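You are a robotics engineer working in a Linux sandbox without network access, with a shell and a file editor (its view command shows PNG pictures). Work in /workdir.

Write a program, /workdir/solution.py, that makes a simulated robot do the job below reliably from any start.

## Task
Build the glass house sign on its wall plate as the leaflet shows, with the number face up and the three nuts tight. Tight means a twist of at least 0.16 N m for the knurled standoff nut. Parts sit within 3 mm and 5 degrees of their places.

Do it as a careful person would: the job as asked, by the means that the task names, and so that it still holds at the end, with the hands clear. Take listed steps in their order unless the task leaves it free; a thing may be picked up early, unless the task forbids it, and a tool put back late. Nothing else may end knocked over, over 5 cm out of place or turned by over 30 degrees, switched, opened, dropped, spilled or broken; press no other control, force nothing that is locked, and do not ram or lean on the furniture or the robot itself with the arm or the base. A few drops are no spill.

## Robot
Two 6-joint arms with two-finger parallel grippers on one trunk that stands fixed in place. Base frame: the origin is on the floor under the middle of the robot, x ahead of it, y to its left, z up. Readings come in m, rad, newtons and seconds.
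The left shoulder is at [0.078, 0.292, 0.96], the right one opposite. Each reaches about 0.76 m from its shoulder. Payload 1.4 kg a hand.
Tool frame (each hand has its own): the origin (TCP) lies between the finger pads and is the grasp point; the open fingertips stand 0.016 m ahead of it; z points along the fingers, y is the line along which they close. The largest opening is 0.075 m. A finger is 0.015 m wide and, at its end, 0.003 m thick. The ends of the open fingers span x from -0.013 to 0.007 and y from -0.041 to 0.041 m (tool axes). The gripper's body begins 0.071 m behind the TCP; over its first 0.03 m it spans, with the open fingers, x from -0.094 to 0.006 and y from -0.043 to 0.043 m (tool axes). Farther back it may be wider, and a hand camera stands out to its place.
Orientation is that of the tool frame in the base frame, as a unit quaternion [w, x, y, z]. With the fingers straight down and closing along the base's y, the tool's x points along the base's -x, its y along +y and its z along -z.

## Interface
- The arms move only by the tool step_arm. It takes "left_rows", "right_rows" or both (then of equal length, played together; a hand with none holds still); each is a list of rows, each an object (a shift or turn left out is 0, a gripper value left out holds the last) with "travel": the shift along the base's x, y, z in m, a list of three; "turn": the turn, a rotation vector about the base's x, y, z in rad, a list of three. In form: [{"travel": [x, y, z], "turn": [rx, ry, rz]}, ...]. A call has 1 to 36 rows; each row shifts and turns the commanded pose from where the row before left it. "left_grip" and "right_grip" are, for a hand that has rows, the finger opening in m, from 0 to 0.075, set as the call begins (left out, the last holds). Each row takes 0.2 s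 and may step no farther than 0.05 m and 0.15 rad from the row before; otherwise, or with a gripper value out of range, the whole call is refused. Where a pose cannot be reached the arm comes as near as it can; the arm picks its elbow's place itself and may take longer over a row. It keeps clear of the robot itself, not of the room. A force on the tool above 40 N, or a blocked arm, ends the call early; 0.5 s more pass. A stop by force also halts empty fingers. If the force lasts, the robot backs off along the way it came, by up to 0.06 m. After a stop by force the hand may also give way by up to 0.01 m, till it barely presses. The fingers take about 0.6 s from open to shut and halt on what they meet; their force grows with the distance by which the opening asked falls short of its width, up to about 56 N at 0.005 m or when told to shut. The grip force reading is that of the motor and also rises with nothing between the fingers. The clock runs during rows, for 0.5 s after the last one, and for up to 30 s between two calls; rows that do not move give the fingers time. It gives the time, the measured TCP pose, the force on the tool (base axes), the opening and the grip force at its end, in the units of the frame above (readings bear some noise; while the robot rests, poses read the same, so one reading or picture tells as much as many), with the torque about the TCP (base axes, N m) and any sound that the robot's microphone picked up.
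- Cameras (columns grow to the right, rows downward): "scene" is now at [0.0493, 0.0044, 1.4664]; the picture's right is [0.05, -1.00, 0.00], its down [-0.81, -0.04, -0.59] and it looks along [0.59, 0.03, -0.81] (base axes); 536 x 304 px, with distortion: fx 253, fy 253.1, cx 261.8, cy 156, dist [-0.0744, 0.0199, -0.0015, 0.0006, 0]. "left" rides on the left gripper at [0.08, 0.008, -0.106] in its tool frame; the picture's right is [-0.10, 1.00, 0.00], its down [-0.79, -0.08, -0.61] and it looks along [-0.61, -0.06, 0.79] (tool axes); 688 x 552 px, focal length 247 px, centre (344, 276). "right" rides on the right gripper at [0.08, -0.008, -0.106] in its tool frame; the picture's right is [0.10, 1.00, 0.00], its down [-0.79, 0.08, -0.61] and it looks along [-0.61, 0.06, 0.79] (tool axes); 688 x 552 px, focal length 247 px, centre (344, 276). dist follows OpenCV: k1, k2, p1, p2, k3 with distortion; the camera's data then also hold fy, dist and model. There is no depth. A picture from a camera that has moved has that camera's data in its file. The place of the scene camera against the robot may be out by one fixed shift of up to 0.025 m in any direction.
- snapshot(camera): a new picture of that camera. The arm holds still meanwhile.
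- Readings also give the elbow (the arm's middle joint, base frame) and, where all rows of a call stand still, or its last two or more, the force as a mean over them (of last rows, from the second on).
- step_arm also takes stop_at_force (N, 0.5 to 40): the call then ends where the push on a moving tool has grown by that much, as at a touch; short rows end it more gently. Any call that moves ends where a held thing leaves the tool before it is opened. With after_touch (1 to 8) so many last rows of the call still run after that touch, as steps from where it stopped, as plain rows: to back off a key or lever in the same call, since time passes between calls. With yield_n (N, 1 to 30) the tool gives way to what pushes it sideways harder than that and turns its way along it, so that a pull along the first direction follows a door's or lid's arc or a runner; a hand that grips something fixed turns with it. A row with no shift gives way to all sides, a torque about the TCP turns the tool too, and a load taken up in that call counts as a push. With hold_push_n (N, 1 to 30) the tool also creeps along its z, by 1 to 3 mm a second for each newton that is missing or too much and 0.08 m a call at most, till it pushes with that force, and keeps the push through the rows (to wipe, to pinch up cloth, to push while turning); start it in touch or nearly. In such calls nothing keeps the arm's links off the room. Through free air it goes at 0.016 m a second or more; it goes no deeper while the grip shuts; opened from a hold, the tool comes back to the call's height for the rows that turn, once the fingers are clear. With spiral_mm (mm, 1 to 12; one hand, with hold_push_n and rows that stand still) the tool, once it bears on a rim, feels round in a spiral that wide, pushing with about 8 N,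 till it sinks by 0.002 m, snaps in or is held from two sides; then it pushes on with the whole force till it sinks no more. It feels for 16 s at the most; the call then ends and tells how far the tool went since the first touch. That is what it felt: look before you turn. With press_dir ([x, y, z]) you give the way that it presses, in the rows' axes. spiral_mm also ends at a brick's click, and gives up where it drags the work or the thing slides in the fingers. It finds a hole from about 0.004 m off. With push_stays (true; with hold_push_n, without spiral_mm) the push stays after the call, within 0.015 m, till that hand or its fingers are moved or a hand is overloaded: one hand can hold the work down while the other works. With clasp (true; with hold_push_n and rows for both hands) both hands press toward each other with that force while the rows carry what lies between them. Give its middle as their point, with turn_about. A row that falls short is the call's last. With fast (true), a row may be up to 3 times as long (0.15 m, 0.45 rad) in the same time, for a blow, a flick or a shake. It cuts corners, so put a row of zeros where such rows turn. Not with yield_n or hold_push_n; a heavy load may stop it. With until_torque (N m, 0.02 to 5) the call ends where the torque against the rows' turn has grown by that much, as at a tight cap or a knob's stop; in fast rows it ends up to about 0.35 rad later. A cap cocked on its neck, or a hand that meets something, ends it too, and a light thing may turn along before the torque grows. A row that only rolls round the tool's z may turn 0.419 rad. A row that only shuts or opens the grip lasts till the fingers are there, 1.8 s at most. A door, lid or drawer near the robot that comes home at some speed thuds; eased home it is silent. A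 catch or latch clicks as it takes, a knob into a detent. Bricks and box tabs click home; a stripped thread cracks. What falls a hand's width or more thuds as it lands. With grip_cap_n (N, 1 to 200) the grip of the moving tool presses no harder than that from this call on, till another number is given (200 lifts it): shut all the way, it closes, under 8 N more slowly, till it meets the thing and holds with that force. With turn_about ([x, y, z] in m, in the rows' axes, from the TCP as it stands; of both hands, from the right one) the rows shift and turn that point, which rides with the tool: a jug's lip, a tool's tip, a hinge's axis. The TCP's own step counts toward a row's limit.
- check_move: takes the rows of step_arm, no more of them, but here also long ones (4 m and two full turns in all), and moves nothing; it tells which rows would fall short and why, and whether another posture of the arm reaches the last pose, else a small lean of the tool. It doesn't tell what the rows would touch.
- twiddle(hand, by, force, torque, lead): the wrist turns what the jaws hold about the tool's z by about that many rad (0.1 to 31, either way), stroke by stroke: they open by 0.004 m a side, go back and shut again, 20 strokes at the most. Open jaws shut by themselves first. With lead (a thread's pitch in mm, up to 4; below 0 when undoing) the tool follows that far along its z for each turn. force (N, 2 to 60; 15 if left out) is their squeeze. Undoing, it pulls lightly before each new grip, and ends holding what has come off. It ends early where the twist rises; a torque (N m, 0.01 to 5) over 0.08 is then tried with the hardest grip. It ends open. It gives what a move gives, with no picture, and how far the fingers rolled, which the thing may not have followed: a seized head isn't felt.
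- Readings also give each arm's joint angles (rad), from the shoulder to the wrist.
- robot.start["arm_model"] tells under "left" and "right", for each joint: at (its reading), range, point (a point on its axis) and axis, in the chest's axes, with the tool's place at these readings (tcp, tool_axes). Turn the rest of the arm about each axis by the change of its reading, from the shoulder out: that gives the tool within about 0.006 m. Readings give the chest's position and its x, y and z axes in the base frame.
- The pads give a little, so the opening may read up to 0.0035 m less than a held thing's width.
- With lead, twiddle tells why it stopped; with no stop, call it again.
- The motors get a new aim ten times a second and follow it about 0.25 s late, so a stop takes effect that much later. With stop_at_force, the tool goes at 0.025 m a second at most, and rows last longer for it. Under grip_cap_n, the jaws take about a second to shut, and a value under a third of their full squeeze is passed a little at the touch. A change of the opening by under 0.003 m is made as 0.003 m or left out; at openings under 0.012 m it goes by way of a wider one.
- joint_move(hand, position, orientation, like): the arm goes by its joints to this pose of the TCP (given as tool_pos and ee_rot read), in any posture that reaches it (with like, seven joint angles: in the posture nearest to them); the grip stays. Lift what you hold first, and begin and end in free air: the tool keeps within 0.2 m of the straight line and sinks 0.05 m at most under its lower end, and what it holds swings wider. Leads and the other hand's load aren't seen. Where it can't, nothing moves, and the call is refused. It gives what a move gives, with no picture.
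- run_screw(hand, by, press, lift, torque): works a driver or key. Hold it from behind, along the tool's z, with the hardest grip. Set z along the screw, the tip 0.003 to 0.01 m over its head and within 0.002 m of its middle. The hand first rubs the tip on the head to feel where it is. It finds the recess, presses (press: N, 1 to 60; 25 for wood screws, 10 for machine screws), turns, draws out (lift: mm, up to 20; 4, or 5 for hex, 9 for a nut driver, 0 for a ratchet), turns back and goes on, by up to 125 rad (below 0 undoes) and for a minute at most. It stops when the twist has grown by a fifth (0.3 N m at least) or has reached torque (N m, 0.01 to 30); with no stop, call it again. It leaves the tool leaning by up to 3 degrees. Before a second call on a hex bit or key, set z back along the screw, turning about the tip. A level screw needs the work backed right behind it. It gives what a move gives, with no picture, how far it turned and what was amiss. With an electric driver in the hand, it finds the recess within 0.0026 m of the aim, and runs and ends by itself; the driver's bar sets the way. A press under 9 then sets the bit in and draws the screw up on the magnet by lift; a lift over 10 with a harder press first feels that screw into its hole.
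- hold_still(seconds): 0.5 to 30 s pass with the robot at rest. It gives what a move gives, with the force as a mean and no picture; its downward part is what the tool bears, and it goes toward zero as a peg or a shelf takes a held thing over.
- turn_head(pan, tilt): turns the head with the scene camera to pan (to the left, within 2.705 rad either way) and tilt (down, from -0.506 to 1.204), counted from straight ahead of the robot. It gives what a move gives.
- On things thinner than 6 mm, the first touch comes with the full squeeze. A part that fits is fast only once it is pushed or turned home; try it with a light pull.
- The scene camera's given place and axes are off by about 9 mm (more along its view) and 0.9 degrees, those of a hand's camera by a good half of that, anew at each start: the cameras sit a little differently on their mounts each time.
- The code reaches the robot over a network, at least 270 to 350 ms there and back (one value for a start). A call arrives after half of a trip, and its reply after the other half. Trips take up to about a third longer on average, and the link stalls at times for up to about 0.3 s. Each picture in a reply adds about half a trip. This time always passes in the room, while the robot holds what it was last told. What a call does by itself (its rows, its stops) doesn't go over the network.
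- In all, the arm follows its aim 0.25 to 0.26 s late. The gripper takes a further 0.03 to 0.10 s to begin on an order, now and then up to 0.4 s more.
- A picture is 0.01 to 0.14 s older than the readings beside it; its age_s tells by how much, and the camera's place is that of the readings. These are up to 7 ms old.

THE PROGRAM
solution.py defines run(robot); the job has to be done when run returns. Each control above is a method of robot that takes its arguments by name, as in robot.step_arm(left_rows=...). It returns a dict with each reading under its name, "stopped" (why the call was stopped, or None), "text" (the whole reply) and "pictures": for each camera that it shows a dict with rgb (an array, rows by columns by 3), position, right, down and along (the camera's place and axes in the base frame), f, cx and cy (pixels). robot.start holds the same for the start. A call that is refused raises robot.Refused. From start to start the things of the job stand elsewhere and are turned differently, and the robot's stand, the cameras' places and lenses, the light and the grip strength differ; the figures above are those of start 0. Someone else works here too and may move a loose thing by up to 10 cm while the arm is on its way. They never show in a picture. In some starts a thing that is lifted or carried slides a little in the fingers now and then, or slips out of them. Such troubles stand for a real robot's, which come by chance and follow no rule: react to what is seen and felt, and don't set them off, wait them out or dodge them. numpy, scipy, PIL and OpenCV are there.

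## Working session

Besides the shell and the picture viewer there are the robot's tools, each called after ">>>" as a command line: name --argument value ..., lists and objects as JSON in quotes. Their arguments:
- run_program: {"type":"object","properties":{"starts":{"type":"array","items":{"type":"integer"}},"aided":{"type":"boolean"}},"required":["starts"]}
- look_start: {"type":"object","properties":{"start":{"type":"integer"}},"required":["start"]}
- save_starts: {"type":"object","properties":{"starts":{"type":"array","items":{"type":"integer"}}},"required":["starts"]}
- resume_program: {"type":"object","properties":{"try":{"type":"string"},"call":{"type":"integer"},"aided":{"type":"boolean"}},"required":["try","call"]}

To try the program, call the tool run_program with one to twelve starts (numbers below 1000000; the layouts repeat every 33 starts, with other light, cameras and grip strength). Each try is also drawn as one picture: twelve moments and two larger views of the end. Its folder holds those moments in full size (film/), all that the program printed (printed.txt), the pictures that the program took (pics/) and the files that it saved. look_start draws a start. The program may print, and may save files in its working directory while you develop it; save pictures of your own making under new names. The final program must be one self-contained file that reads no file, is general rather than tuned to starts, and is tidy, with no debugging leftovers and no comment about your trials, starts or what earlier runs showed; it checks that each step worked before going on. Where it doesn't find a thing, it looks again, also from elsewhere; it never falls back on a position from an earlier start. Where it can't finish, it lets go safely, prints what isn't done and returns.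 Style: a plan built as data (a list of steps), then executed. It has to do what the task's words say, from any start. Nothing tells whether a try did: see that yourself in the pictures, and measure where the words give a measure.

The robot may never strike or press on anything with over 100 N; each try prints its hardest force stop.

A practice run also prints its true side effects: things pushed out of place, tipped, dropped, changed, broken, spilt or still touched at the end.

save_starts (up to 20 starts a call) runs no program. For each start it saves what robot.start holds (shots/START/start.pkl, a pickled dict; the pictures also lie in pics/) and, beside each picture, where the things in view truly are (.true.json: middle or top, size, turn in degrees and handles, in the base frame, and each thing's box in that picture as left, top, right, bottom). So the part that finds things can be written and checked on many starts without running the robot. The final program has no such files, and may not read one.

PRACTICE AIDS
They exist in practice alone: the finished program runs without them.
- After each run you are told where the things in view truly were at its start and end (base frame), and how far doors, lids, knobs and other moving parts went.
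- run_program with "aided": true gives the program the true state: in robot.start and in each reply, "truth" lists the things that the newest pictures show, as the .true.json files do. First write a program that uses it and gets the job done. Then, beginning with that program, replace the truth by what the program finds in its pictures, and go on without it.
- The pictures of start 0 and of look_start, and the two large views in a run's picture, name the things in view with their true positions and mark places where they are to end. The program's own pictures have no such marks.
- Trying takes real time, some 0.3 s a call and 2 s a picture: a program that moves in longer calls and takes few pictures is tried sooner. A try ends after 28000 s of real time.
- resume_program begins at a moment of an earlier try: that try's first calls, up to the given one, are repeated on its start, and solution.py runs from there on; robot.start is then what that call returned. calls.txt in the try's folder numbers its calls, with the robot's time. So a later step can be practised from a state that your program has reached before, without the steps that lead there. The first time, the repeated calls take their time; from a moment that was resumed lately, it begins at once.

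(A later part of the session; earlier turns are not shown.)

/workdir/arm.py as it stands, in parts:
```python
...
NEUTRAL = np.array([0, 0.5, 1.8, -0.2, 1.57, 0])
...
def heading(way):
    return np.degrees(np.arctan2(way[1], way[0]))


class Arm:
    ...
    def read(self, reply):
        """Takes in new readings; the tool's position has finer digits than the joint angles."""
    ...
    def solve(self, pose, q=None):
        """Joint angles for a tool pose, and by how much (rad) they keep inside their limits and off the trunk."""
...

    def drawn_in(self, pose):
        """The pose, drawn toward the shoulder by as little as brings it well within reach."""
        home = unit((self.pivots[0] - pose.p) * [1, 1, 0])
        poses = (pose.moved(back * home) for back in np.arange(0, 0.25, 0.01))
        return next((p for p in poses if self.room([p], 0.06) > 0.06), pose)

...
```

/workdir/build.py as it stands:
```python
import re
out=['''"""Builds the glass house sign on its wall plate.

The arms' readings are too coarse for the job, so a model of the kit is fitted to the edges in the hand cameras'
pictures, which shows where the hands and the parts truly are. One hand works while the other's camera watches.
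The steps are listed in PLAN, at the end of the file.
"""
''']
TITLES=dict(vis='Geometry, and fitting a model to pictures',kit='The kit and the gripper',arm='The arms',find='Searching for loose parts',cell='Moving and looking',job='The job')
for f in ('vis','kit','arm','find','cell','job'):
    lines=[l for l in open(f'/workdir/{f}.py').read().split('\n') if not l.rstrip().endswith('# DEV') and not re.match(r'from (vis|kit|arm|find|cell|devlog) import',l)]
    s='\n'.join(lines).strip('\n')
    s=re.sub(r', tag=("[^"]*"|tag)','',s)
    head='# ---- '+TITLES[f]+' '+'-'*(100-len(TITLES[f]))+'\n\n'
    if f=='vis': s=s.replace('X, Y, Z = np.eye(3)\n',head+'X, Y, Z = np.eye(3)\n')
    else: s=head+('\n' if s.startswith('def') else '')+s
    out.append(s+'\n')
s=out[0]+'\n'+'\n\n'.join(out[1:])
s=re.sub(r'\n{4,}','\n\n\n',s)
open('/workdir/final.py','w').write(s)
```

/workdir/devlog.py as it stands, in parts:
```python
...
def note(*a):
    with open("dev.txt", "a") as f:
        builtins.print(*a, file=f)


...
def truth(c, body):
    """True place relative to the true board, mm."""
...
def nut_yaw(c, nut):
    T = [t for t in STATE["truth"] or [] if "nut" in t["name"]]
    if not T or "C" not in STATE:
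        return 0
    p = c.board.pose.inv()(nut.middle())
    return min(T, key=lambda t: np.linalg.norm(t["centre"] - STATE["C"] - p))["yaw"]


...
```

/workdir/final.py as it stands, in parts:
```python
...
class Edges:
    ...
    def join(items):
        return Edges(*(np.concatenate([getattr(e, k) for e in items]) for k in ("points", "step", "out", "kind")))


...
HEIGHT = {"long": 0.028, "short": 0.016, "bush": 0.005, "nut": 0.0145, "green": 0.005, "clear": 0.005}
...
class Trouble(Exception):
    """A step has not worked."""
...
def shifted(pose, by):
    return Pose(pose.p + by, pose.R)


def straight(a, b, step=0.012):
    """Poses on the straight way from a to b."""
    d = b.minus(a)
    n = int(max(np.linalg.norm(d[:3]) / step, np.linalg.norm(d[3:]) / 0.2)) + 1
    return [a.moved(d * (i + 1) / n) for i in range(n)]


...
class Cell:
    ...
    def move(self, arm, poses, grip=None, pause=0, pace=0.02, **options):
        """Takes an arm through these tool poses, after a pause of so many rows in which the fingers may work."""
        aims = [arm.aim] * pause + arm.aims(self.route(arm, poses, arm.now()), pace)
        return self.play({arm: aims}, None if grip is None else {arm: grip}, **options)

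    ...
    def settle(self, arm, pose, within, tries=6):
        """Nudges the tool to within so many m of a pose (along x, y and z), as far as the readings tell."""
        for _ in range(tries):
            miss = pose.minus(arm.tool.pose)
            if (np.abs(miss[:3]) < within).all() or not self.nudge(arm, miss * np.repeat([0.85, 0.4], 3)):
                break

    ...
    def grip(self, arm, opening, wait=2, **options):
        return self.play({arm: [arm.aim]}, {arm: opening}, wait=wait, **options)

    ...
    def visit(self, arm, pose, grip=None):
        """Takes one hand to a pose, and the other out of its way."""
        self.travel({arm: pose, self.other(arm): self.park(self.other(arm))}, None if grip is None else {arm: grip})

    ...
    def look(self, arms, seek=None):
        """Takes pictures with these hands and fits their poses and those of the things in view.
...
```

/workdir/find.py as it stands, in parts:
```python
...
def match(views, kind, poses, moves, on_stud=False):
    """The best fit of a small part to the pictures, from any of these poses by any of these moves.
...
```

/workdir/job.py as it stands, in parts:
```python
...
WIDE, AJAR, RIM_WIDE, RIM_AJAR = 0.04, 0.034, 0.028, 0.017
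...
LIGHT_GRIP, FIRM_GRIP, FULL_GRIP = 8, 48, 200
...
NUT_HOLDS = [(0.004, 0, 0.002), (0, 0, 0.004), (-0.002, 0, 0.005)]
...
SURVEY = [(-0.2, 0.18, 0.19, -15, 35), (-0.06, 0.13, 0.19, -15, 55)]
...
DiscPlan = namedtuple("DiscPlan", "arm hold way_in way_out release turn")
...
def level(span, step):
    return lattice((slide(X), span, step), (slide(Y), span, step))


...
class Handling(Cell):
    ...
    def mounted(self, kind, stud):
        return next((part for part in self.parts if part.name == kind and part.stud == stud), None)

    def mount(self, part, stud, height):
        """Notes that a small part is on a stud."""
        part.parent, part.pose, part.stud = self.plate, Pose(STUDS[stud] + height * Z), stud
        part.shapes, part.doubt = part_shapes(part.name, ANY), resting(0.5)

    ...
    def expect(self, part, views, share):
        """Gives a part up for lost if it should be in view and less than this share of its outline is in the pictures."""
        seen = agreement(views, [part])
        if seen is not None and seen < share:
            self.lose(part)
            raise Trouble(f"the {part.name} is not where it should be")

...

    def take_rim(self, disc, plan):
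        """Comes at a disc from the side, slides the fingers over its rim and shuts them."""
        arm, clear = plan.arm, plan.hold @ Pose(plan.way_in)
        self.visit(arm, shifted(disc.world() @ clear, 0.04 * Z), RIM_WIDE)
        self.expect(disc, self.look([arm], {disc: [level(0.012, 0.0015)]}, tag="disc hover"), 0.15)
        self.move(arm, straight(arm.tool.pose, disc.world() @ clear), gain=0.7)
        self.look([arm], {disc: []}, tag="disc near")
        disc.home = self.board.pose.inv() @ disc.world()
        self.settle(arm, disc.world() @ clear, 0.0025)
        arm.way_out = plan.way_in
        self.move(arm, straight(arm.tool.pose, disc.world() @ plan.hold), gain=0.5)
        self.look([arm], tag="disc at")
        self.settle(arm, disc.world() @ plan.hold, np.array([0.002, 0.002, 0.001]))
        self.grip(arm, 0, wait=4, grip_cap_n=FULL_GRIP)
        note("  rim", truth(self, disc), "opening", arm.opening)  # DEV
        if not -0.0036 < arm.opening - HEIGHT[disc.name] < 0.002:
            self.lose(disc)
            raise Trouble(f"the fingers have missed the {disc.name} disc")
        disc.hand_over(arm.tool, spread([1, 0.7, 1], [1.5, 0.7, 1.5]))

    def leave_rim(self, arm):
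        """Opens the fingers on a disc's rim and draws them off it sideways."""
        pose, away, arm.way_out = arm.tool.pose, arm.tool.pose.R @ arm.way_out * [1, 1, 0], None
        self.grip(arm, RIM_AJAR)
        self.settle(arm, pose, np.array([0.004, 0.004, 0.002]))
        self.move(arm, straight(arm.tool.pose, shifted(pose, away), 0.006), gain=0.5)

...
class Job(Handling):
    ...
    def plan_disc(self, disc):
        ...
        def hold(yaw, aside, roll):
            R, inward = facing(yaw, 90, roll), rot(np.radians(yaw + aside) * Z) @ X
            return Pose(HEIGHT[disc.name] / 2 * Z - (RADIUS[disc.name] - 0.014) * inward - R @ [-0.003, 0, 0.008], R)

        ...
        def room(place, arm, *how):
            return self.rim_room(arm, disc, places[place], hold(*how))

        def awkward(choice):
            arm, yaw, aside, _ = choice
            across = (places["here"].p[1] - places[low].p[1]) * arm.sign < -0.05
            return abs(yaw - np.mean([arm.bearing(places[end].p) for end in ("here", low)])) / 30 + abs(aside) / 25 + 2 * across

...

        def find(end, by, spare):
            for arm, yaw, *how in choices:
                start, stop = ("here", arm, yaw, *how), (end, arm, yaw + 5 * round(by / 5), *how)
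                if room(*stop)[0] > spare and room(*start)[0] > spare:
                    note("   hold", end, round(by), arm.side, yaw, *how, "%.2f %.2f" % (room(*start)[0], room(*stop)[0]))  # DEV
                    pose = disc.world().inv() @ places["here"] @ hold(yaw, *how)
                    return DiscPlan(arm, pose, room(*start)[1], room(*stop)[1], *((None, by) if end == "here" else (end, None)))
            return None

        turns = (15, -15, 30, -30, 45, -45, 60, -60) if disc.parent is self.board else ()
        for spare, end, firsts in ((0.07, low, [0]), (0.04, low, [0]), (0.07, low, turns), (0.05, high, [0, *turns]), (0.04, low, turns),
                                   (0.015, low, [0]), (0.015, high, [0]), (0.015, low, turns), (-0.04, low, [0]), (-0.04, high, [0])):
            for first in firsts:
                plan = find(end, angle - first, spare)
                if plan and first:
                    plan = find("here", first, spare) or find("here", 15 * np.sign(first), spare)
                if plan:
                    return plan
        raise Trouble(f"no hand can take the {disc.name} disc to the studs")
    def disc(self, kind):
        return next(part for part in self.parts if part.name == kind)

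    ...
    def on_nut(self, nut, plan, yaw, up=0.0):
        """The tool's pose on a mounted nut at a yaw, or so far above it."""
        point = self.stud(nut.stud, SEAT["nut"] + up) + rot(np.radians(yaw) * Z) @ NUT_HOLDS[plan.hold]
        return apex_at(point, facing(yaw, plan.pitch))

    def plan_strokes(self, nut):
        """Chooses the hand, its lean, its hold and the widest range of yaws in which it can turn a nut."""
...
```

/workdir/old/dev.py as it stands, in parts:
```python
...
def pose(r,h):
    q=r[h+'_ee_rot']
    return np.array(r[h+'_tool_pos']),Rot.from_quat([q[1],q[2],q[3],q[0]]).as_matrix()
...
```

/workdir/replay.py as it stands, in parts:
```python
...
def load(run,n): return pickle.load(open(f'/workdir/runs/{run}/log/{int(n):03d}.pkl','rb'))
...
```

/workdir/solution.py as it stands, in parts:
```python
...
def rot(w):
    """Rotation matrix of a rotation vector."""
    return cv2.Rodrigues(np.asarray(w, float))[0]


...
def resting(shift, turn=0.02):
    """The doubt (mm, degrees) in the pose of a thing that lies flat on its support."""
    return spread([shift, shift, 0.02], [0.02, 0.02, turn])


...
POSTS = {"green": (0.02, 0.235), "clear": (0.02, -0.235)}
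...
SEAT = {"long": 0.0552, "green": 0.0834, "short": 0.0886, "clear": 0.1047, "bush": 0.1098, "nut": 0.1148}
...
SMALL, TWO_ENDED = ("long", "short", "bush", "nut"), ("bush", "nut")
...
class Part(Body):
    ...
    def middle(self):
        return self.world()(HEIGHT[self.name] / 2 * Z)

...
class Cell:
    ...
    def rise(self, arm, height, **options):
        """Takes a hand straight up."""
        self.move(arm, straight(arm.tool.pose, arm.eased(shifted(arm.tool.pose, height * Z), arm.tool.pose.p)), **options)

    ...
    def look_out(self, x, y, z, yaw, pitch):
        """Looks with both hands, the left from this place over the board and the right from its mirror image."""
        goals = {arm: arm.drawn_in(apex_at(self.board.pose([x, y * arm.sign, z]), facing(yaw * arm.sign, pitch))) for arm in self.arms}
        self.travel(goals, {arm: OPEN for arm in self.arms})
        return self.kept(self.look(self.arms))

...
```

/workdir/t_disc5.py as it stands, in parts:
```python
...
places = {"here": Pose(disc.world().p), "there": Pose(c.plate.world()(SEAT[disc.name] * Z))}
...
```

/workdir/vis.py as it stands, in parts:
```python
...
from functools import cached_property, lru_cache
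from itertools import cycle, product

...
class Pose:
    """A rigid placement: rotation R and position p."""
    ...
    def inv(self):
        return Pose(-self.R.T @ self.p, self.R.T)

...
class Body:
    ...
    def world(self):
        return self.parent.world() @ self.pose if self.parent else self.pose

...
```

```bash
cd /workdir && grep -E "^stroke " runs/024_start11/dev.txt | head -2; grep -cE "^stroke" runs/02[5-7]*/dev.txt; ls runs/02[5-7]*; ls runs | grep -E "^0(1[5-9]|2[0-3])" | tr '\n' ' '
```

```text
stroke 8 nut -91 twist 0.08 est 120.5 [-3.  -0.6 -0.8] 9.4 true [ 50   0 128] y-104 t0 true [13  0 87] y-90 t0 645.8
stroke 8 nut -89 twist 0.06 est 120.2 [-3.9 -1.2 -1. ] 8.9 true [ 50   1 128] y167 t0 true [13  1 87] y-90 t0 656.8
runs/026_start31/dev.txt:0
runs/026_start64/dev.txt:0
runs/026_start97/dev.txt:0
runs/027_start19/dev.txt:0
runs/027_start64/dev.txt:0
runs/025_start34:
log

runs/025_start37:
log

runs/025_start39:
log

runs/025_start41:
log

runs/025_start42:
log

runs/025_start46:
log

runs/025_start50:
log

runs/025_start61:
log

runs/025_start64:
log

runs/025_start68:
log

runs/025_start69:
log

runs/025_start92:
log

runs/026_start31:
calls.txt
ck_00.pkl
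ck_01.pkl
ck_02.pkl
ck_03.pkl
ck_04.pkl
ck_t1.pkl
dev.txt
film
film.png
log
pics
printed.txt
solution.py

runs/026_start64:
calls.txt
ck_00.pkl
ck_01.pkl
ck_t1.pkl
ck_t2.pkl
ck_t3.pkl
ck_t4.pkl
dev.txt
film
film.png
log
pics
printed.txt
solution.py

runs/026_start97:
calls.txt
ck_00.pkl
ck_01.pkl
ck_02.pkl
ck_03.pkl
ck_04.pkl
dev.txt
film
film.png
log
pics
printed.txt
solution.py

runs/027_start19:
calls.txt
ck_00.pkl
ck_01.pkl
ck_02.pkl
ck_03.pkl
ck_04.pkl
ck_t1.pkl
ck_t2.pkl
ck_t3.pkl
dev.txt
film
film.png
log
pics
printed.txt
solution.py

runs/027_start64:
calls.txt
ck_00.pkl
ck_01.pkl
ck_02.pkl
ck_03.pkl
ck_04.pkl
ck_t1.pkl
ck_t2.pkl
ck_t3.pkl
dev.txt
film
film.png
log
pics
printed.txt
solution.py
022_start1 023_start0 
```

```bash
cd /workdir && cat > t_twist.py <<'EOF'
import re,glob,sys
import numpy as np
for f in sorted(glob.glob(sys.argv[1]+'/dev.txt')):
    nuts=[]
    for l in open(f):
        if l.startswith('strokes'): nuts.append([l.split()[1:],[]])
        m=re.match(r'stroke (\d+) nut (\S+) twist (\S+) (est|turns) (\S+) \[([^]]*)\] (\S+) (\[[^]]*\] )?true \[([^]]*)\] y(\S+) t\d+ true \[[^]]*\] y(\S+)',l)
        if m and nuts: nuts[-1][1].append((int(m[1]),float(m[2]),float(m[3]),float(m[7]),float(m[10])-float(m[11])-90,m[9].split()[2],np.hypot(*map(float,m[6].split()[:2]))))
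    for plan,S in nuts:
        if len(S)<6: continue
        free=[s for s in S[2:] if s[1]<-15]; idle=np.median([s[2] for s in free[:-2]]) if len(free)>4 else 0.06
        k=max([i for i,s in enumerate(S) if s[1]<-35] or [0])
        print(f.split('/')[1][:3]+f.split('/')[1][9:],*plan[:4],'idle %.2f'%idle,'g%.0f'%S[-1][3],'z'+S[-1][5],' '.join('%s%+.0f:%.0f'%('F' if s[0]>100 else '',s[4],100*(s[2]-idle)) for s in S[k:k+14]))
EOF
python t_twist.py 'runs/02[2-4]*'; ls runs/025_start34/log | wc -l; ls runs/024_start23; du -sh runs; df -h . | tail -1
```

```text
02411 left 55 19 -71 idle 0.05 g52 z122 +5:11 -22:32 -22:34
02411 left 45 19 -71 idle 0.06 g52 z122 +22:14 -5:17 -6:11 -6:15 -6:16 -7:18 -7:15 -7:15 F-8:21
02411 left 45 19 -71 idle 0.06 g52 z122 -9:7 -9:-2 -8:18 -9:17 -9:18 -9:20 -10:15 F-10:23 F-10:24
02411 right 45 76 -14 idle 0.08 g52 z122 +24:12
02412 right 55 73 -17 idle 0.08 g41 z122 +17:7 -11:22 -11:28
02412 right 45 80 -10 idle 0.08 g45 z122 +26:12 +6:21
02412 right 45 72 -18 idle 0.05 g48 z122 +20:12 +2:19 -1:34 -1:26
02414 right 55 51 6 idle 0.06 g46 z122 +13:10 -17:41 -17:39
02414 left 45 16 -74 idle 0.06 g41 z122 +29:3 +5:42 +5:39
02414 right 45 71 -19 idle 0.06 g39 z122 +12:1 -15:24 -15:24
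02416 left 55 6 -54 idle 0.08 g41 z122 +17:5 -10:28 -13:18
02416 left 45 22 -68 idle 0.06 g43 z122 +31:6 +11:21 +11:33 +11:17 +10:33
02416 right 50 74 -16 idle 0.06 g51 z122 +24:19 +4:24 +0:35
02419 right 45 78 -12 idle 0.07 g43 z122 +6:15 -11:16
02420 right 55 53 -7 idle 0.07 g40 z122 +25:0 +0:38 -2:23
02420 left 50 14 -76 idle 0.05 g44 z122 +25:5 +10:22 +9:29
02420 right 45 67 -23 idle 0.08 g44 z122 +16:17 -4:24
02422 right 45 75 -15 idle 0.08 g41 z122 +13:6 -11:26 -11:19 -11:20 -11:20
02423 right 55 63 -27 idle 0.07 g44 z122 +12:13 -7:20
02423 right 45 70 -20 idle 0.07 g55 z122 +20:13 +12:3 +12:0 +11:-9 +11:3 +10:10 +10:0 +10:2 +10:5 F+4:12
02423 right 45 70 -20 idle 0.06 g56 z122 +4:3 +4:3 +4:17 +3:20 +3:17 +3:16 F+3:21 F+2:22 F+2:17 F+2:24 F+1:18 F+1:27
02423 right 45 61 -29 idle 0.05 g48 z122 +10:12 -9:22 -9:16 -11:35
02427 right 45 76 -14 idle 0.08 g46 z122 +6:20 -14:13
0245 right 60 44 19 idle 0.06 g46 z122 -25:-1 -52:5 -77:1 -102:1 -126:-1 -151:4 -176:-4 +160:4 +134:3 +109:3 +85:-1 +60:4 +35:-5 +10:3
0245 right 65 70 -20 idle 0.14 g48 z126 -16:-1
0245 right 65 70 -20 idle 0.12 g47 z124 +60:-5
02459 left 45 21 -69 idle 0.07 g52 z122 +11:46 +9:33
02459 left 45 22 -68 idle 0.06 g52 z122 +41:9 +19:53 +18:37
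02459 right 45 85 -5 idle 0.06 g52 z122 +27:-4
0
calls.txt
ck_00.pkl
ck_01.pkl
ck_02.pkl
ck_03.pkl
ck_04.pkl
ck_05.pkl
ck_06.pkl
ck_07.pkl
ck_08.pkl
ck_09.pkl
ck_10.pkl
ck_11.pkl
ck_12.pkl
ck_13.pkl
ck_14.pkl
ck_15.pkl
ck_16.pkl
ck_17.pkl
ck_18.pkl
ck_t1.pkl
dev.txt
log
printed.txt
solution.py
2.9G	runs
/dev/vda        252G  4.5G   77G   6% /
```

```bash
cd /workdir && python - <<'EOF'
import re
s=open('job.py').read()
old=s[s.index("    def take_rim(self, disc, plan):"):s.index("        self.grip(arm, 0, wait=4, grip_cap_n=FULL_GRIP)\n        note(\"  rim\"")]
new='''    def take_rim(self, disc, plan):
        """Comes at a disc from the side, slides the fingers over its rim in stages and shuts them."""
        arm = plan.arm

        def before(share):
            return disc.world() @ plan.hold @ Pose(share * plan.way_in)

        self.visit(arm, shifted(before(1), 0.04 * Z), RIM_WIDE)
        self.expect(disc, self.look([arm], {disc: [level(0.012, 0.0015)]}, tag="disc hover"), 0.15)
        for share, within in ((1, 0.0025), (0.5, 0.0025), (0, np.array([0.002, 0.002, 0.001]))):
            arm.way_out = plan.way_in if share < 1 else None
            self.move(arm, straight(arm.tool.pose, before(share)), gain=0.6, wait=1)
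            for _ in range(3):
                self.look([arm], {disc: []} if share == 1 else None, tag="disc near" if share else "disc at")
                disc.home, miss = self.board.pose.inv() @ disc.world(), before(share).p - arm.tool.pose.p
                if share < 1 and abs(miss[2]) > (RIM_WIDE - HEIGHT[disc.name]) / 2:
                    raise Trouble(f"the fingers have passed beside the rim of the {disc.name} disc")
                self.settle(arm, before(share), within)
                if np.linalg.norm(miss) < 0.007:
                    break
'''
s=s.replace(old,new)
s=s.replace("        self.grip(arm, RIM_AJAR)\n        self.settle(arm, pose","        self.grip(arm, max(RIM_AJAR, arm.opening))\n        self.settle(arm, pose")
old=s[s.index("        def find(end, by, spare):"):s.index("        turns = (15, -15")]
new='''        def find(end, by, spare):
            least, plan = np.inf, None
            for arm, yaw, *how in takewhile(lambda choice: awkward(choice) + 1 < least, choices):
                start, stop = ("here", arm, yaw, *how), (end, arm, yaw + 5 * round(by / 5), *how)
                if room(*stop)[0] > spare and room(*start)[0] > spare:
                    pose, (room_in, way_in), (room_out, way_out) = places["here"] @ hold(yaw, *how), room(*start), room(*stop)
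                    cost = awkward((arm, yaw, *how)) + 80 * (0.08 - min(room_in, room_out)) + 0.6 / arm.steadiness([pose, pose @ Pose(way_in)])
                    if cost < least:
                        note("   hold", end, round(by), arm.side, yaw, *how, "%.2f %.2f cost %.1f" % (room_in, room_out, cost))  # DEV
                        outcome = (None, by) if end == "here" else (end, None)
                        least, plan = cost, DiscPlan(arm, disc.world().inv() @ pose, way_in, way_out, *outcome)
            return plan

'''
s=s.replace(old,new)
s=s.replace("for spare, end, firsts in ((0.07, low, [0]), (0.04, low, [0]), (0.07","for spare, end, firsts in ((0.04, low, [0]), (0.07")
open('job.py','w').write(s)
s=open('arm.py').read()
s=s.replace('''    def drawn_in(self, pose):''','''    def steadiness(self, poses):
        """From 1 down to 0 as the elbow comes straight or the wrist folds flat at any of these poses, where the joints swing wide."""
        return min(abs(np.sin(q[2]) * np.sin(q[4])) + 0.01 for q in (self.solve(pose, NEUTRAL)[0] for pose in poses))

    def drawn_in(self, pose):''')
open('arm.py','w').write(s)
s=open('vis.py').read()
s=s.replace("from itertools import cycle, product","from itertools import cycle, product, takewhile")
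open('vis.py','w').write(s)
EOF
grep -n "import" build.py vis.py find.py | head -30; tail -5 runs/028_start106/calls.txt | cut -c1-200; wc -l runs/028_start*/calls.txt; cat dev_solution.py
```

```text
build.py:1:import re
build.py:11:    lines=[l for l in open(f'/workdir/{f}.py').read().split('\n') if not l.rstrip().endswith('# DEV') and not re.match(r'from (vis|kit|arm|find|cell|devlog) import',l)]
vis.py:1:from collections import namedtuple
vis.py:2:from functools import cached_property, lru_cache
vis.py:3:from itertools import cycle, product, takewhile
vis.py:5:import cv2
vis.py:6:import numpy as np
vis.py:7:from scipy.ndimage import gaussian_filter1d
vis.py:8:from scipy.spatial import ConvexHull
vis.py:9:from scipy.spatial.distance import cdist
vis.py:10:from scipy.spatial.transform import Rotation
find.py:1:from arm import *
find.py:84:    if np.abs(marks.pose.minus(Pose())).max() > 1e-6: __import__("devlog").note("  turned", np.degrees(rotvec(marks.pose.R)[2]).round(1))  # DEV
696 1812.3 s step_arm
697 1812.7 s snapshot
698 1817.9 s step_arm
699 1818.2 s snapshot
700 1823.0 s step_arm
   626 runs/028_start100/calls.txt
   648 runs/028_start101/calls.txt
   264 runs/028_start102/calls.txt
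   628 runs/028_start103/calls.txt
   750 runs/028_start105/calls.txt
   700 runs/028_start106/calls.txt
   760 runs/028_start107/calls.txt
   648 runs/028_start112/calls.txt
   801 runs/028_start116/calls.txt
   631 runs/028_start125/calls.txt
   758 runs/028_start127/calls.txt
   779 runs/028_start130/calls.txt
  7993 total
import os, sys, traceback
os.environ["OMP_NUM_THREADS"] = "1"
sys.path.insert(0, "/workdir")
import job
from job import *


def run(robot):
    try:
        job.run(Spy(robot))
    except Exception:
        note(traceback.format_exc())
```

```bash
cd /workdir && export OMP_NUM_THREADS=1 && time (python t_holds.py 0 9; python t_holds.py 1 9)
```

```text
(0.6, -0.1) green left yaw -45 0.0834 None 0.068 e94 w35 | 0.075 e94 w40 | 0.106 e90 w69 | 0.099 e103 w66
(0.6, -0.1) clear right yaw 40 0.1047 None 0.036 e73 w16 | 0.045 e80 w21 | 0.080 e111 w49 | 0.074 e112 w43
(0.55, 0) green left yaw -65 0.0834 None 0.016 e89 w7 | 0.019 e102 w9 | 0.073 e111 w40 | 0.067 e109 w36
(0.55, 0) clear right yaw 55 0.1047 None 0.028 e69 w13 | 0.035 e82 w16 | 0.078 e100 w44 | 0.075 e90 w41
(0.6, -0.05) green left yaw -50 0.0834 None 0.052 e105 w26 | 0.060 e102 w31 | 0.096 e103 w62 | 0.090 e111 w58
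(0.6, -0.05) clear right yaw 40 0.1047 None 0.045 e84 w21 | 0.054 e88 w26 | 0.087 e111 w55 | 0.081 e113 w50
(0.6, 0) green left yaw -50 0.0834 None 0.041 e101 w20 | 0.050 e98 w24 | 0.089 e107 w55 | 0.081 e110 w49
(0.6, 0) clear right yaw 40 0.1047 None 0.055 e91 w27 | 0.063 e94 w32 | 0.093 e109 w62 | 0.087 e113 w57
(0.5, 0.1) green left yaw -55 0.098 None 0.020 e67 w9 | 0.016 e83 w7 | 0.065 e112 w35 | 0.062 e104 w33
(0.5, 0.1) clear right yaw 60 0.1047 None 0.035 e95 w16 | 0.043 e102 w21 | 0.085 e105 w52 | 0.085 e90 w48
(0.65, 0.1) green left yaw -35 0.0834 None 0.056 e91 w27 | 0.062 e85 w31 | 0.093 e107 w60 | 0.087 e106 w53
(0.65, 0.1) clear right yaw 40 0.1047 None 0.076 e101 w42 | 0.084 e98 w47 | 0.108 e93 w76 | 0.103 e104 w75
(0.5, 0) green right yaw 20 None 30 0.045 e41 w134 | 0.090 e72 w130 | 0.110 e85 w88 | 0.108 e80 w96
(0.5, 0) green right yaw 20 0.0834 None 0.078 e72 w138 | 0.066 e61 w135 | 0.042 e104 w159 | 0.033 e92 w165
(0.5, 0) clear right yaw 60 0.1047 None 0.020 e76 w9 | 0.021 e91 w9 | 0.070 e109 w39 | 0.068 e99 w36
(0.55, 0.05) green right yaw 40 None 15 0.059 e47 w106 | 0.043 e38 w102 | 0.047 e42 w82 | 0.055 e46 w88
(0.55, 0.05) green right yaw 40 0.0834 None 0.025 e30 w114 | 0.029 e32 w110 | 0.095 e110 w116 | 0.091 e108 w122
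(0.55, 0.05) clear right yaw 55 0.1047 None 0.039 e76 w18 | 0.046 e87 w22 | 0.086 e97 w50 | 0.083 e87 w46
(0.65, -0.05) green left yaw -35 0.0834 None 0.078 e102 w44 | 0.085 e99 w49 | 0.109 e96 w78 | 0.104 e106 w78
(0.65, -0.05) clear right yaw 40 0.1047 None 0.052 e93 w25 | 0.059 e88 w29 | 0.091 e107 w58 | 0.085 e115 w56
(0.65, 0) green left yaw -30 0.0834 None 0.078 e105 w44 | 0.085 e101 w49 | 0.106 e104 w80 | 0.101 e108 w73
(0.65, 0) clear right yaw 35 0.1047 None 0.068 e101 w36 | 0.076 e99 w41 | 0.100 e108 w72 | 0.094 e115 w68
(0.6, 0.1) green left yaw -30 0.0834 None 0.065 e73 w32 | 0.069 e84 w35 | 0.096 e107 w64 | 0.090 e109 w58
(0.6, 0.1) clear right yaw 55 0.1047 None 0.051 e105 w25 | 0.057 e99 w29 | 0.094 e98 w59 | 0.089 e108 w57
(0.6, 0.05) green left yaw -45 0.0834 None 0.039 e76 w18 | 0.048 e82 w23 | 0.086 e103 w51 | 0.078 e111 w46
(0.6, 0.05) clear right yaw 40 0.1047 None 0.064 e97 w32 | 0.071 e98 w38 | 0.099 e105 w68 | 0.093 e110 w63
real	8m7.041s
user	8m1.169s
sys	0m4.889s
```

```bash
cd /workdir && sed -i 's/return min(abs(np.sin(q\[2\]) \* np.sin(q\[4\])) + 0.01/return min(np.sin(q[2]) ** 2 * abs(np.sin(q[4])) + 0.01/' arm.py && grep -n "0.01 for q" arm.py && cat > dev_tw.py <<'EOF'
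import os, sys, traceback, pickle
os.environ["OMP_NUM_THREADS"] = "1"
sys.path.insert(0, "/workdir")
import job
from job import *

def revive(robot, ck):
    c, st = pickle.load(open(ck, "rb"))
    c.robot = Spy(robot); STATE["C"] = st["C"]
    r = c.robot.hold_still(seconds=0.5)
    for a in c.arms:
        a.read(r); a.aim = a.q.copy()
    for kind in SMALL:
        for i in range(3):
            c.mount([p for p in c.parts if p.name == kind and p.stud is None][0], i, SEAT[kind])
    for kind in POSTS:
        d = c.disc(kind); d.parent = c.plate; d.pose = Pose(SEAT[kind] * Z)
    c.plate.doubt = resting(2, 2)
    c.look_out(*SURVEY[1])
    return c

def twist(arm, nut):
    return (arm.torque + np.cross(arm.tool.pose.p - nut.middle(), arm.force))[2]

def probe(c, nut, plan, hold, force, sweep=30, pace=7.5, **opt):
    job.NUT_HOLDS[0] = (hold[0] * 1e-3, 0, hold[1] * 1e-3)
    plan = plan._replace(hold=0)
    arm, mid = plan.arm, (plan.first + plan.last) / 2
    first, last = mid + sweep / 2, mid - sweep / 2
    def round_to(end, grip, step=7.5, **o):
        start = heading(arm.tool.pose.R[:, 2])
        return c.move(arm, [c.on_nut(nut, plan, y) for y in np.linspace(start, end, int(abs(end - start) / step) + 2)[1:]], grip, pace=0.045, **o)
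    round_to(first, AJAR, pause=3, gain=0.5)
    c.look([arm], tag="nut")
    c.settle(arm, c.on_nut(nut, plan, first), 0.0015)
    y0 = nut_yaw(c, nut)
    c.grip(arm, 0, wait=5, grip_cap_n=force)
    t0, op, gf = twist(arm, nut), arm.opening, STATE["reply"][arm.side + "_gripper_force"]
    loc = lambda yaw: fmt(rot(-np.radians(yaw) * Z) @ (arm.tool.pose.p - c.on_nut(nut, plan, yaw).p))
    m0 = loc(first)
    done = round_to(last, 0, pace, grip_cap_n=force, **opt)
    t1, f1, h1 = twist(arm, nut), arm.force, heading(arm.tool.pose.R[:, 2])
    r = c.robot.hold_still(seconds=1); arm.read(r); t2 = twist(arm, nut); f2 = arm.force
    r = c.robot.hold_still(seconds=2); arm.read(r); t3 = twist(arm, nut)
    c.look([arm], tag="nut end")
    note("PROBE", nut.stud, arm.side, plan.pitch, hold, force, opt, "done" if done else "STOP", "yaw %d>%d" % (y0, nut_yaw(c, nut)), "tw %.2f > %.2f %.2f %.2f" % (t0, t1, t2, t3),
         "turned %.0f lag %.1f" % (first - h1, h1 - last), "op %.1f>%.1f gf %.0f>%.0f" % (op * 1e3, arm.opening * 1e3, gf, r[arm.side + "_gripper_force"]), m0, loc(h1), f1, f2, truth(c, c.plate)[-9:])

def run(robot):
    try:
        c = revive(robot, "/workdir/runs/029_start106/ck_02.pkl")
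        for stud in (1, 0, 2):
            nut = c.mounted("nut", stud)
            job.NUT_HOLDS[0] = (0.004, 0, 0.002)
            plan = c.plan_strokes(nut); arm = plan.arm
            c.visit(arm, c.on_nut(nut, plan, (plan.first + plan.last) / 2, 0.03), AJAR)
            c.look([arm], tag="nut")
            c.move(arm, straight(arm.tool.pose, c.on_nut(nut, plan, (plan.first + plan.last) / 2)), gain=0.7)
            probe(c, nut, plan, (4, 2), 8)
            probe(c, nut, plan, (4, 2), 200)
            for hold in [(4, 2), (0, 2), (8, 2), (-3, 2), (0, 5), (4, 5), (12, 0.5)][:7 if stud < 2 else 3]:
                try:
                    probe(c, nut, plan, hold, 200)
                except Trouble as t:
                    note("PROBE", hold, t)
            probe(c, nut, plan, (4, 2), 200, until_torque=0.15)
            probe(c, nut, plan, (4, 2), 200, until_torque=0.25)
            probe(c, nut, plan, (4, 2), 200, pace=2.5)
            c.grip(arm, AJAR, wait=4); c.rise(arm, 0.03)
    except Exception:
        note(traceback.format_exc())
EOF
cp dev_tw.py solution.py
```

```text
209:        return min(np.sin(q[2]) ** 2 * abs(np.sin(q[4])) + 0.01 for q in (self.solve(pose, NEUTRAL)[0] for pose in poses))
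```

>>> resume_program --try "028_start106" --call 700 --aided true

```text
start 106: the program ran to its end; ended at 2332 s after 263 calls; force stops 0; side effects: none; picture: runs/030_start106/film.png
truly, at the start (base frame, m): green drilled disc middle [0.57, 0.285, 0.822], turned -90.0 degrees; clear number disc middle [0.57, -0.185, 0.822], turned -90.0 degrees; long standoff barrel middle [0.42, 0.256, 0.774], turned 0.0 degrees; short standoff barrel middle [0.42, 0.1, 0.768], turned 0.0 degrees; white nylon bush middle [0.42, 0.0, 0.772], turned 0.0 degrees; long standoff barrel middle [0.42, 0.308, 0.774], turned 0.0 degrees; short standoff barrel middle [0.42, 0.152, 0.768], turned 0.0 degrees; white nylon bush middle [0.42, -0.052, 0.772], turned 0.0 degrees; long standoff barrel middle [0.42, 0.36, 0.774], turned 0.0 degrees; short standoff barrel middle [0.42, 0.204, 0.768], turned 0.0 degrees; white nylon bush middle [0.42, -0.104, 0.772], turned 0.0 degrees; knurled standoff nut middle [0.42, -0.156, 0.767], turned 0.0 degrees; knurled standoff nut middle [0.42, -0.208, 0.767], turned 0.0 degrees; knurled standoff nut middle [0.42, -0.26, 0.767], turned 0.0 degrees; steel wall plate middle [0.562, 0.05, 0.847], turned -90.0 degrees; sign work board middle [0.53, 0.05, 0.78], turned -90.0 degrees
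truly, at the end (base frame, m): green drilled disc middle [0.551, 0.05, 0.846], turned -92.0 degrees; clear number disc middle [0.55, 0.05, 0.867], turned -91.0 degrees; short standoff barrel middle [0.6, 0.049, 0.857], turned 3.0 degrees; white nylon bush middle [0.6, 0.049, 0.87], turned 12.0 degrees; long standoff barrel middle [0.527, 0.095, 0.83], turned -28.0 degrees; short standoff barrel middle [0.526, 0.094, 0.857], turned -2.0 degrees; white nylon bush middle [0.526, 0.094, 0.87], turned 10.0 degrees; long standoff barrel middle [0.524, 0.008, 0.83], turned -41.0 degrees; short standoff barrel middle [0.524, 0.008, 0.857], turned -18.0 degrees; white nylon bush middle [0.524, 0.008, 0.87], turned 4.0 degrees; knurled standoff nut middle [0.6, 0.049, 0.882], turned -25.0 degrees; knurled standoff nut middle [0.526, 0.094, 0.882], turned 11.0 degrees; knurled standoff nut middle [0.524, 0.008, 0.882], turned -1.0 degrees; steel wall plate middle [0.563, 0.05, 0.847], turned -92.0 degrees; sign work board middle [0.53, 0.05, 0.78], turned -90.0 degrees; house sign leaflet middle [0.843, 0.112, 0.873], turned -82.0 degrees
```

```bash
cd /workdir && cp final.py solution.py && grep -E "PROBE|strokes|Trace|Error|!!" runs/030_start106/dev.txt | cut -c1-250
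```

```text
strokes left 45 0 21 -69
PROBE 1 left 45 (4, 2) 8 {} done yaw 13>13 tw -0.04 > 0.14 0.13 0.12 turned 30 lag 0.0 op 22.5>22.5 gf 8>8 [0.3 -0.0 -0.5] [0.2 -0.1 -0.7] [-6.1  0.4 -0.1] [-2.2  0.7  0.2] ] y-92 t0
PROBE 1 left 45 (4, 2) 200 {} done yaw 13>13 tw -0.03 > 0.36 0.31 0.30 turned 29 lag 0.8 op 21.9>21.9 gf 50>50 [0.2 -0.1 0.1] [-0.4 -0.0 0.1] [-3.5 -0.8 -0.4] [-2.2 -0.9 -0.3] ] y-92 t0
PROBE 1 left 45 (4, 2) 200 {} done yaw 13>12 tw -0.03 > 0.36 0.30 0.31 turned 29 lag 1.4 op 21.9>21.9 gf 50>50 [0.6 0.5 -0.9] [-0.2 -0.0 -1.4] [ 0.4 -2.2 -0.8] [-1.7 -0.8  0.4] ] y-92 t0
PROBE 1 left 45 (0, 2) 200 {} done yaw 12>12 tw -0.06 > 0.37 0.37 0.30 turned 29 lag 1.5 op 21.9>21.9 gf 50>50 [-1.2 -2.1 -0.1] [1.2 -0.0 -0.3] [-1.4 -1.1  0. ] [-1.7 -0.5 -0.3] ] y-92 t0
PROBE 1 left 45 (8, 2) 200 {} done yaw 12>12 tw -0.06 > 0.38 0.29 0.25 turned 29 lag 0.8 op 21.6>20.7 gf 50>50 [0.2 -1.8 -0.3] [3.5 0.0 -0.1] [-5.1  0.2  0. ] [-1.5 -1.5 -0.2] ] y-92 t0
PROBE 1 left 45 (-3, 2) 200 {} done yaw 12>11 tw -0.02 > 0.36 0.33 0.30 turned 29 lag 1.2 op 21.9>21.9 gf 50>50 [0.5 0.5 0.5] [1.9 0.1 -0.3] [-1.8 -1.6 -0.6] [-2.6 -0.2 -0.3] ] y-92 t0
PROBE 1 left 45 (0, 5) 200 {} done yaw 11>11 tw -0.05 > 0.51 0.30 0.28 turned 29 lag 1.0 op 21.9>21.6 gf 50>50 [0.6 0.1 0.8] [4.4 0.1 0.8] [-7.8  0.7  0.7] [-1.4 -2.5 -0.5] ] y-92 t0
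PROBE 1 left 45 (4, 5) 200 {} done yaw 11>11 tw -0.02 > 0.55 0.34 0.30 turned 29 lag 1.3 op 21.9>21.6 gf 50>50 [-0.5 -1.2 -1.5] [2.3 0.0 -1.4] [ 4.  -3.5  0.3] [-1.6 -1.3  0.2] ] y-92 t0
   !! 1959.7 ['stopped in row 5 (left hand): the held thing left the tool; the commanded pose is now the measured one']
PROBE 1 left 45 (12, 0.5) 200 {} STOP yaw 11>11 tw -0.05 > -0.01 0.01 0.03 turned 29 lag 0.9 op 21.0>0.0 gf 50>38 [-0.3 -0.1 -1.4] [9.3 3.6 6.4] [-0.1 -1.   0.5] [0.1 0.2 0. ] ] y-91 t0
   !! 1974.5 ['stopped in row 3 (left hand): the torque grew by the amount asked; the commanded pose is now the measured one']
PROBE 1 left 45 (4, 2) 200 {'until_torque': 0.15} STOP yaw 11>12 tw -0.05 > -0.07 -0.09 -0.10 turned 14 lag 15.9 op 21.9>21.0 gf 50>50 [-1.7 0.3 -1.1] [-2.1 -0.2 -1.2] [-0.1  0.2  0.3] [ 0.3 -0.1  0.8] ] y-90 t0
   !! 1989.1 ['stopped in row 4 (left hand): the torque grew by the amount asked; the commanded pose is now the measured one']
PROBE 1 left 45 (4, 2) 200 {'until_torque': 0.25} STOP yaw 12>11 tw -0.09 > -0.07 -0.03 -0.07 turned 16 lag 14.3 op 21.9>21.0 gf 50>50 [1.9 0.5 0.3] [-0.1 0.1 -0.6] [0.1 0.3 1.2] [ 0.2 -1.1  0.5] ] y-91 t0
PROBE 1 left 45 (4, 2) 200 {} done yaw 11>10 tw -0.06 > 0.39 0.35 0.36 turned 28 lag 1.7 op 21.9>21.9 gf 49>50 [-0.1 0.4 -1.0] [-0.9 0.0 -1.2] [-1.8 -2.7 -0.6] [-3.  -1.5  0.1] ] y-92 t0
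strokes left 45 0 20 -70
PROBE 0 left 45 (4, 2) 8 {} done yaw -24>-24 tw -0.07 > 0.25 0.12 0.14 turned 30 lag -0.1 op 22.5>22.5 gf 8>8 [0.6 -0.4 -1.1] [0.3 -0.4 -0.6] [-10.4   2.7   0.1] [-3.2  0.2 -0.2] ] y-92 t0
PROBE 0 left 45 (4, 2) 200 {} done yaw -24>-24 tw 0.00 > 0.50 0.32 0.31 turned 29 lag 1.3 op 21.9>21.9 gf 50>50 [-0.3 -0.2 -1.3] [-2.7 -0.4 -1.9] [-4.6  0.5  0.2] [-2.5 -1.1 -0.1] ] y-92 t0
PROBE 0 left 45 (4, 2) 200 {} done yaw -24>-24 tw -0.04 > 0.53 0.37 0.29 turned 29 lag 1.1 op 21.9>21.9 gf 50>50 [0.3 -0.4 0.9] [3.2 -0.3 1.0] [-10.1   0.2   0. ] [-2.8 -1.2 -0.3] ] y-92 t0
PROBE 0 left 45 (0, 2) 200 {} done yaw -24>-24 tw -0.05 > 0.40 0.33 0.32 turned 29 lag 1.2 op 21.9>21.9 gf 50>50 [-0.6 -1.3 -1.2] [1.5 -0.4 -0.7] [ 2.4 -2.5 -0.2] [-1.5 -1.   0.4] ] y-92 t0
PROBE 0 left 45 (8, 2) 200 {} done yaw -24>-23 tw -0.09 > 0.24 0.18 0.10 turned 29 lag 0.7 op 21.6>0.0 gf 50>39 [-0.0 -0.5 0.9] [10.3 0.0 5.2] [-8.5  2.3 -0.2] [-0.9  0.4  0.4] ] y-91 t0
PROBE 0 left 45 (-3, 2) 200 {} done yaw -23>-24 tw -0.07 > 0.49 0.34 0.28 turned 29 lag 1.1 op 21.9>21.9 gf 50>50 [-0.1 -0.4 0.4] [0.9 -0.4 0.8] [-1.5 -1.9 -0.1] [-4.1 -0.2 -0.2] ] y-91 t0
PROBE 0 left 45 (0, 5) 200 {} done yaw -24>-25 tw 0.02 > 0.48 0.31 0.29 turned 29 lag 1.0 op 21.9>21.9 gf 50>50 [0.1 -0.4 -0.3] [0.5 -0.4 -0.7] [ 6.6 -4.1  0.6] [-1.6 -0.6  0.2] ] y-92 t0
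PROBE 0 left 45 (4, 5) 200 {} done yaw -25>-25 tw -0.10 > 0.42 0.29 0.30 turned 29 lag 1.2 op 21.6>21.0 gf 50>50 [0.9 -0.2 0.6] [4.4 -0.2 1.1] [-9.9  2.4  0. ] [-2.1 -0.7  0.7] ] y-92 t0
   !! 2142.6 ['stopped in row 4 (left hand): the held thing left the tool; the commanded pose is now the measured one']
PROBE 0 left 45 (12, 0.5) 200 {} STOP yaw -25>-24 tw -0.06 > 0.02 -0.00 0.05 turned 29 lag 1.2 op 21.0>0.0 gf 50>38 [-0.0 -0.5 1.3] [6.1 3.6 9.1] [-0.1  1.  -0.3] [-0.5  0.2 -1.3] ] y-91 t0
   !! 2157.4 ['stopped in row 3 (left hand): the torque grew by the amount asked; the commanded pose is now the measured one']
PROBE 0 left 45 (4, 2) 200 {'until_torque': 0.15} STOP yaw -24>-23 tw -0.00 > -0.07 -0.08 -0.07 turned 13 lag 17.1 op 21.9>21.0 gf 50>50 [-1.2 -0.6 0.4] [-1.1 0.2 0.2] [-1.2  0.7  0.4] [-0.5  0.5  0.1] ] y-90 t0
   !! 2171.8 ['stopped in row 3 (left hand): the torque grew by the amount asked; the commanded pose is now the measured one']
PROBE 0 left 45 (4, 2) 200 {'until_torque': 0.25} STOP yaw -23>-24 tw -0.08 > -0.07 -0.07 -0.08 turned 13 lag 16.7 op 21.9>21.0 gf 50>50 [-0.6 -1.9 0.8] [-0.4 -0.1 0.4] [0.2 0.5 0.5] [-0.1 -0.5  1.2] ] y-91 t0
PROBE 0 left 45 (4, 2) 200 {} done yaw -24>-25 tw -0.10 > 0.50 0.31 0.34 turned 29 lag 1.4 op 21.9>21.9 gf 50>50 [-0.4 -0.5 -1.3] [-1.3 -0.5 -2.4] [-11.8   2.2  -0.2] [-4.3  0.7 -0.5] ] y-92 t0
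strokes left 45 0 13 -77
PROBE 2 left 45 (4, 2) 8 {} done yaw 3>3 tw 0.02 > 0.20 0.12 0.12 turned 30 lag 0.1 op 22.5>22.5 gf 9>8 [0.6 -1.9 1.1] [2.9 -0.1 1.5] [ 3.2 -3.8 -0.7] [-0.3 -0.2 -0.2] ] y-92 t0
PROBE 2 left 45 (4, 2) 200 {} done yaw 3>3 tw -0.05 > 0.37 0.36 0.31 turned 29 lag 0.9 op 21.9>21.9 gf 50>49 [-0.3 -1.0 0.0] [0.1 -0.1 0.2] [-5.   0.1 -1.7] [-2.5 -0.3 -0.5] ] y-92 t0
PROBE 2 left 45 (4, 2) 200 {} done yaw 3>3 tw -0.01 > 0.38 0.31 0.30 turned 29 lag 0.9 op 21.9>21.6 gf 50>50 [1.3 -0.2 1.3] [3.3 -0.1 1.7] [-6.1  1.3 -1. ] [-2.8  0.  -0.3] ] y-92 t0
PROBE 2 left 45 (0, 2) 200 {} done yaw 3>-1 tw 0.01 > 0.43 0.38 0.35 turned 28 lag 1.7 op 21.9>21.6 gf 50>50 [-0.1 -0.1 -0.5] [1.5 -0.3 -0.4] [-3.9 -0.8 -0.7] [-2.8  0.  -0.1] ] y-92 t0
PROBE 2 left 45 (8, 2) 200 {} done yaw -1>-1 tw 0.02 > 0.24 0.18 0.24 turned 29 lag 1.2 op 21.9>20.7 gf 50>50 [0.3 0.2 0.9] [3.4 -0.1 0.6] [-0.2 -1.2 -0.2] [-1.2  0.   0.1] ] y-92 t0
   !! 2291.5 ['stopped in row 2 (left hand): the torque grew by the amount asked; the commanded pose is now the measured one']
PROBE 2 left 45 (4, 2) 200 {'until_torque': 0.15} STOP yaw -1>0 tw -0.00 > -0.08 -0.11 -0.08 turned 2 lag 28.3 op 21.9>21.9 gf 50>50 [0.4 -0.1 0.5] [1.0 -0.2 0.1] [-0.9  1.9 -0.7] [-0.8  1.  -1.8] ] y-90 t0
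   !! 2306.1 ['stopped in row 5 (left hand): the torque grew by the amount asked; the commanded pose is now the measured one']
PROBE 2 left 45 (4, 2) 200 {'until_torque': 0.25} STOP yaw 0>0 tw -0.06 > -0.03 0.03 -0.02 turned 20 lag 10.2 op 21.9>21.0 gf 49>50 [-0.2 0.0 1.1] [0.3 -0.0 1.5] [-0.1  0.2  1.1] [-0.8 -0.9 -0.9] ] y-91 t0
PROBE 2 left 45 (4, 2) 200 {} done yaw 0>-1 tw -0.03 > 0.56 0.36 0.34 turned 29 lag 1.5 op 21.9>21.6 gf 50>50 [-0.3 -0.7 0.3] [0.4 -0.3 0.3] [-10.    2.4   0. ] [-2.3  1.2  0.2] ] y-92 t0
```

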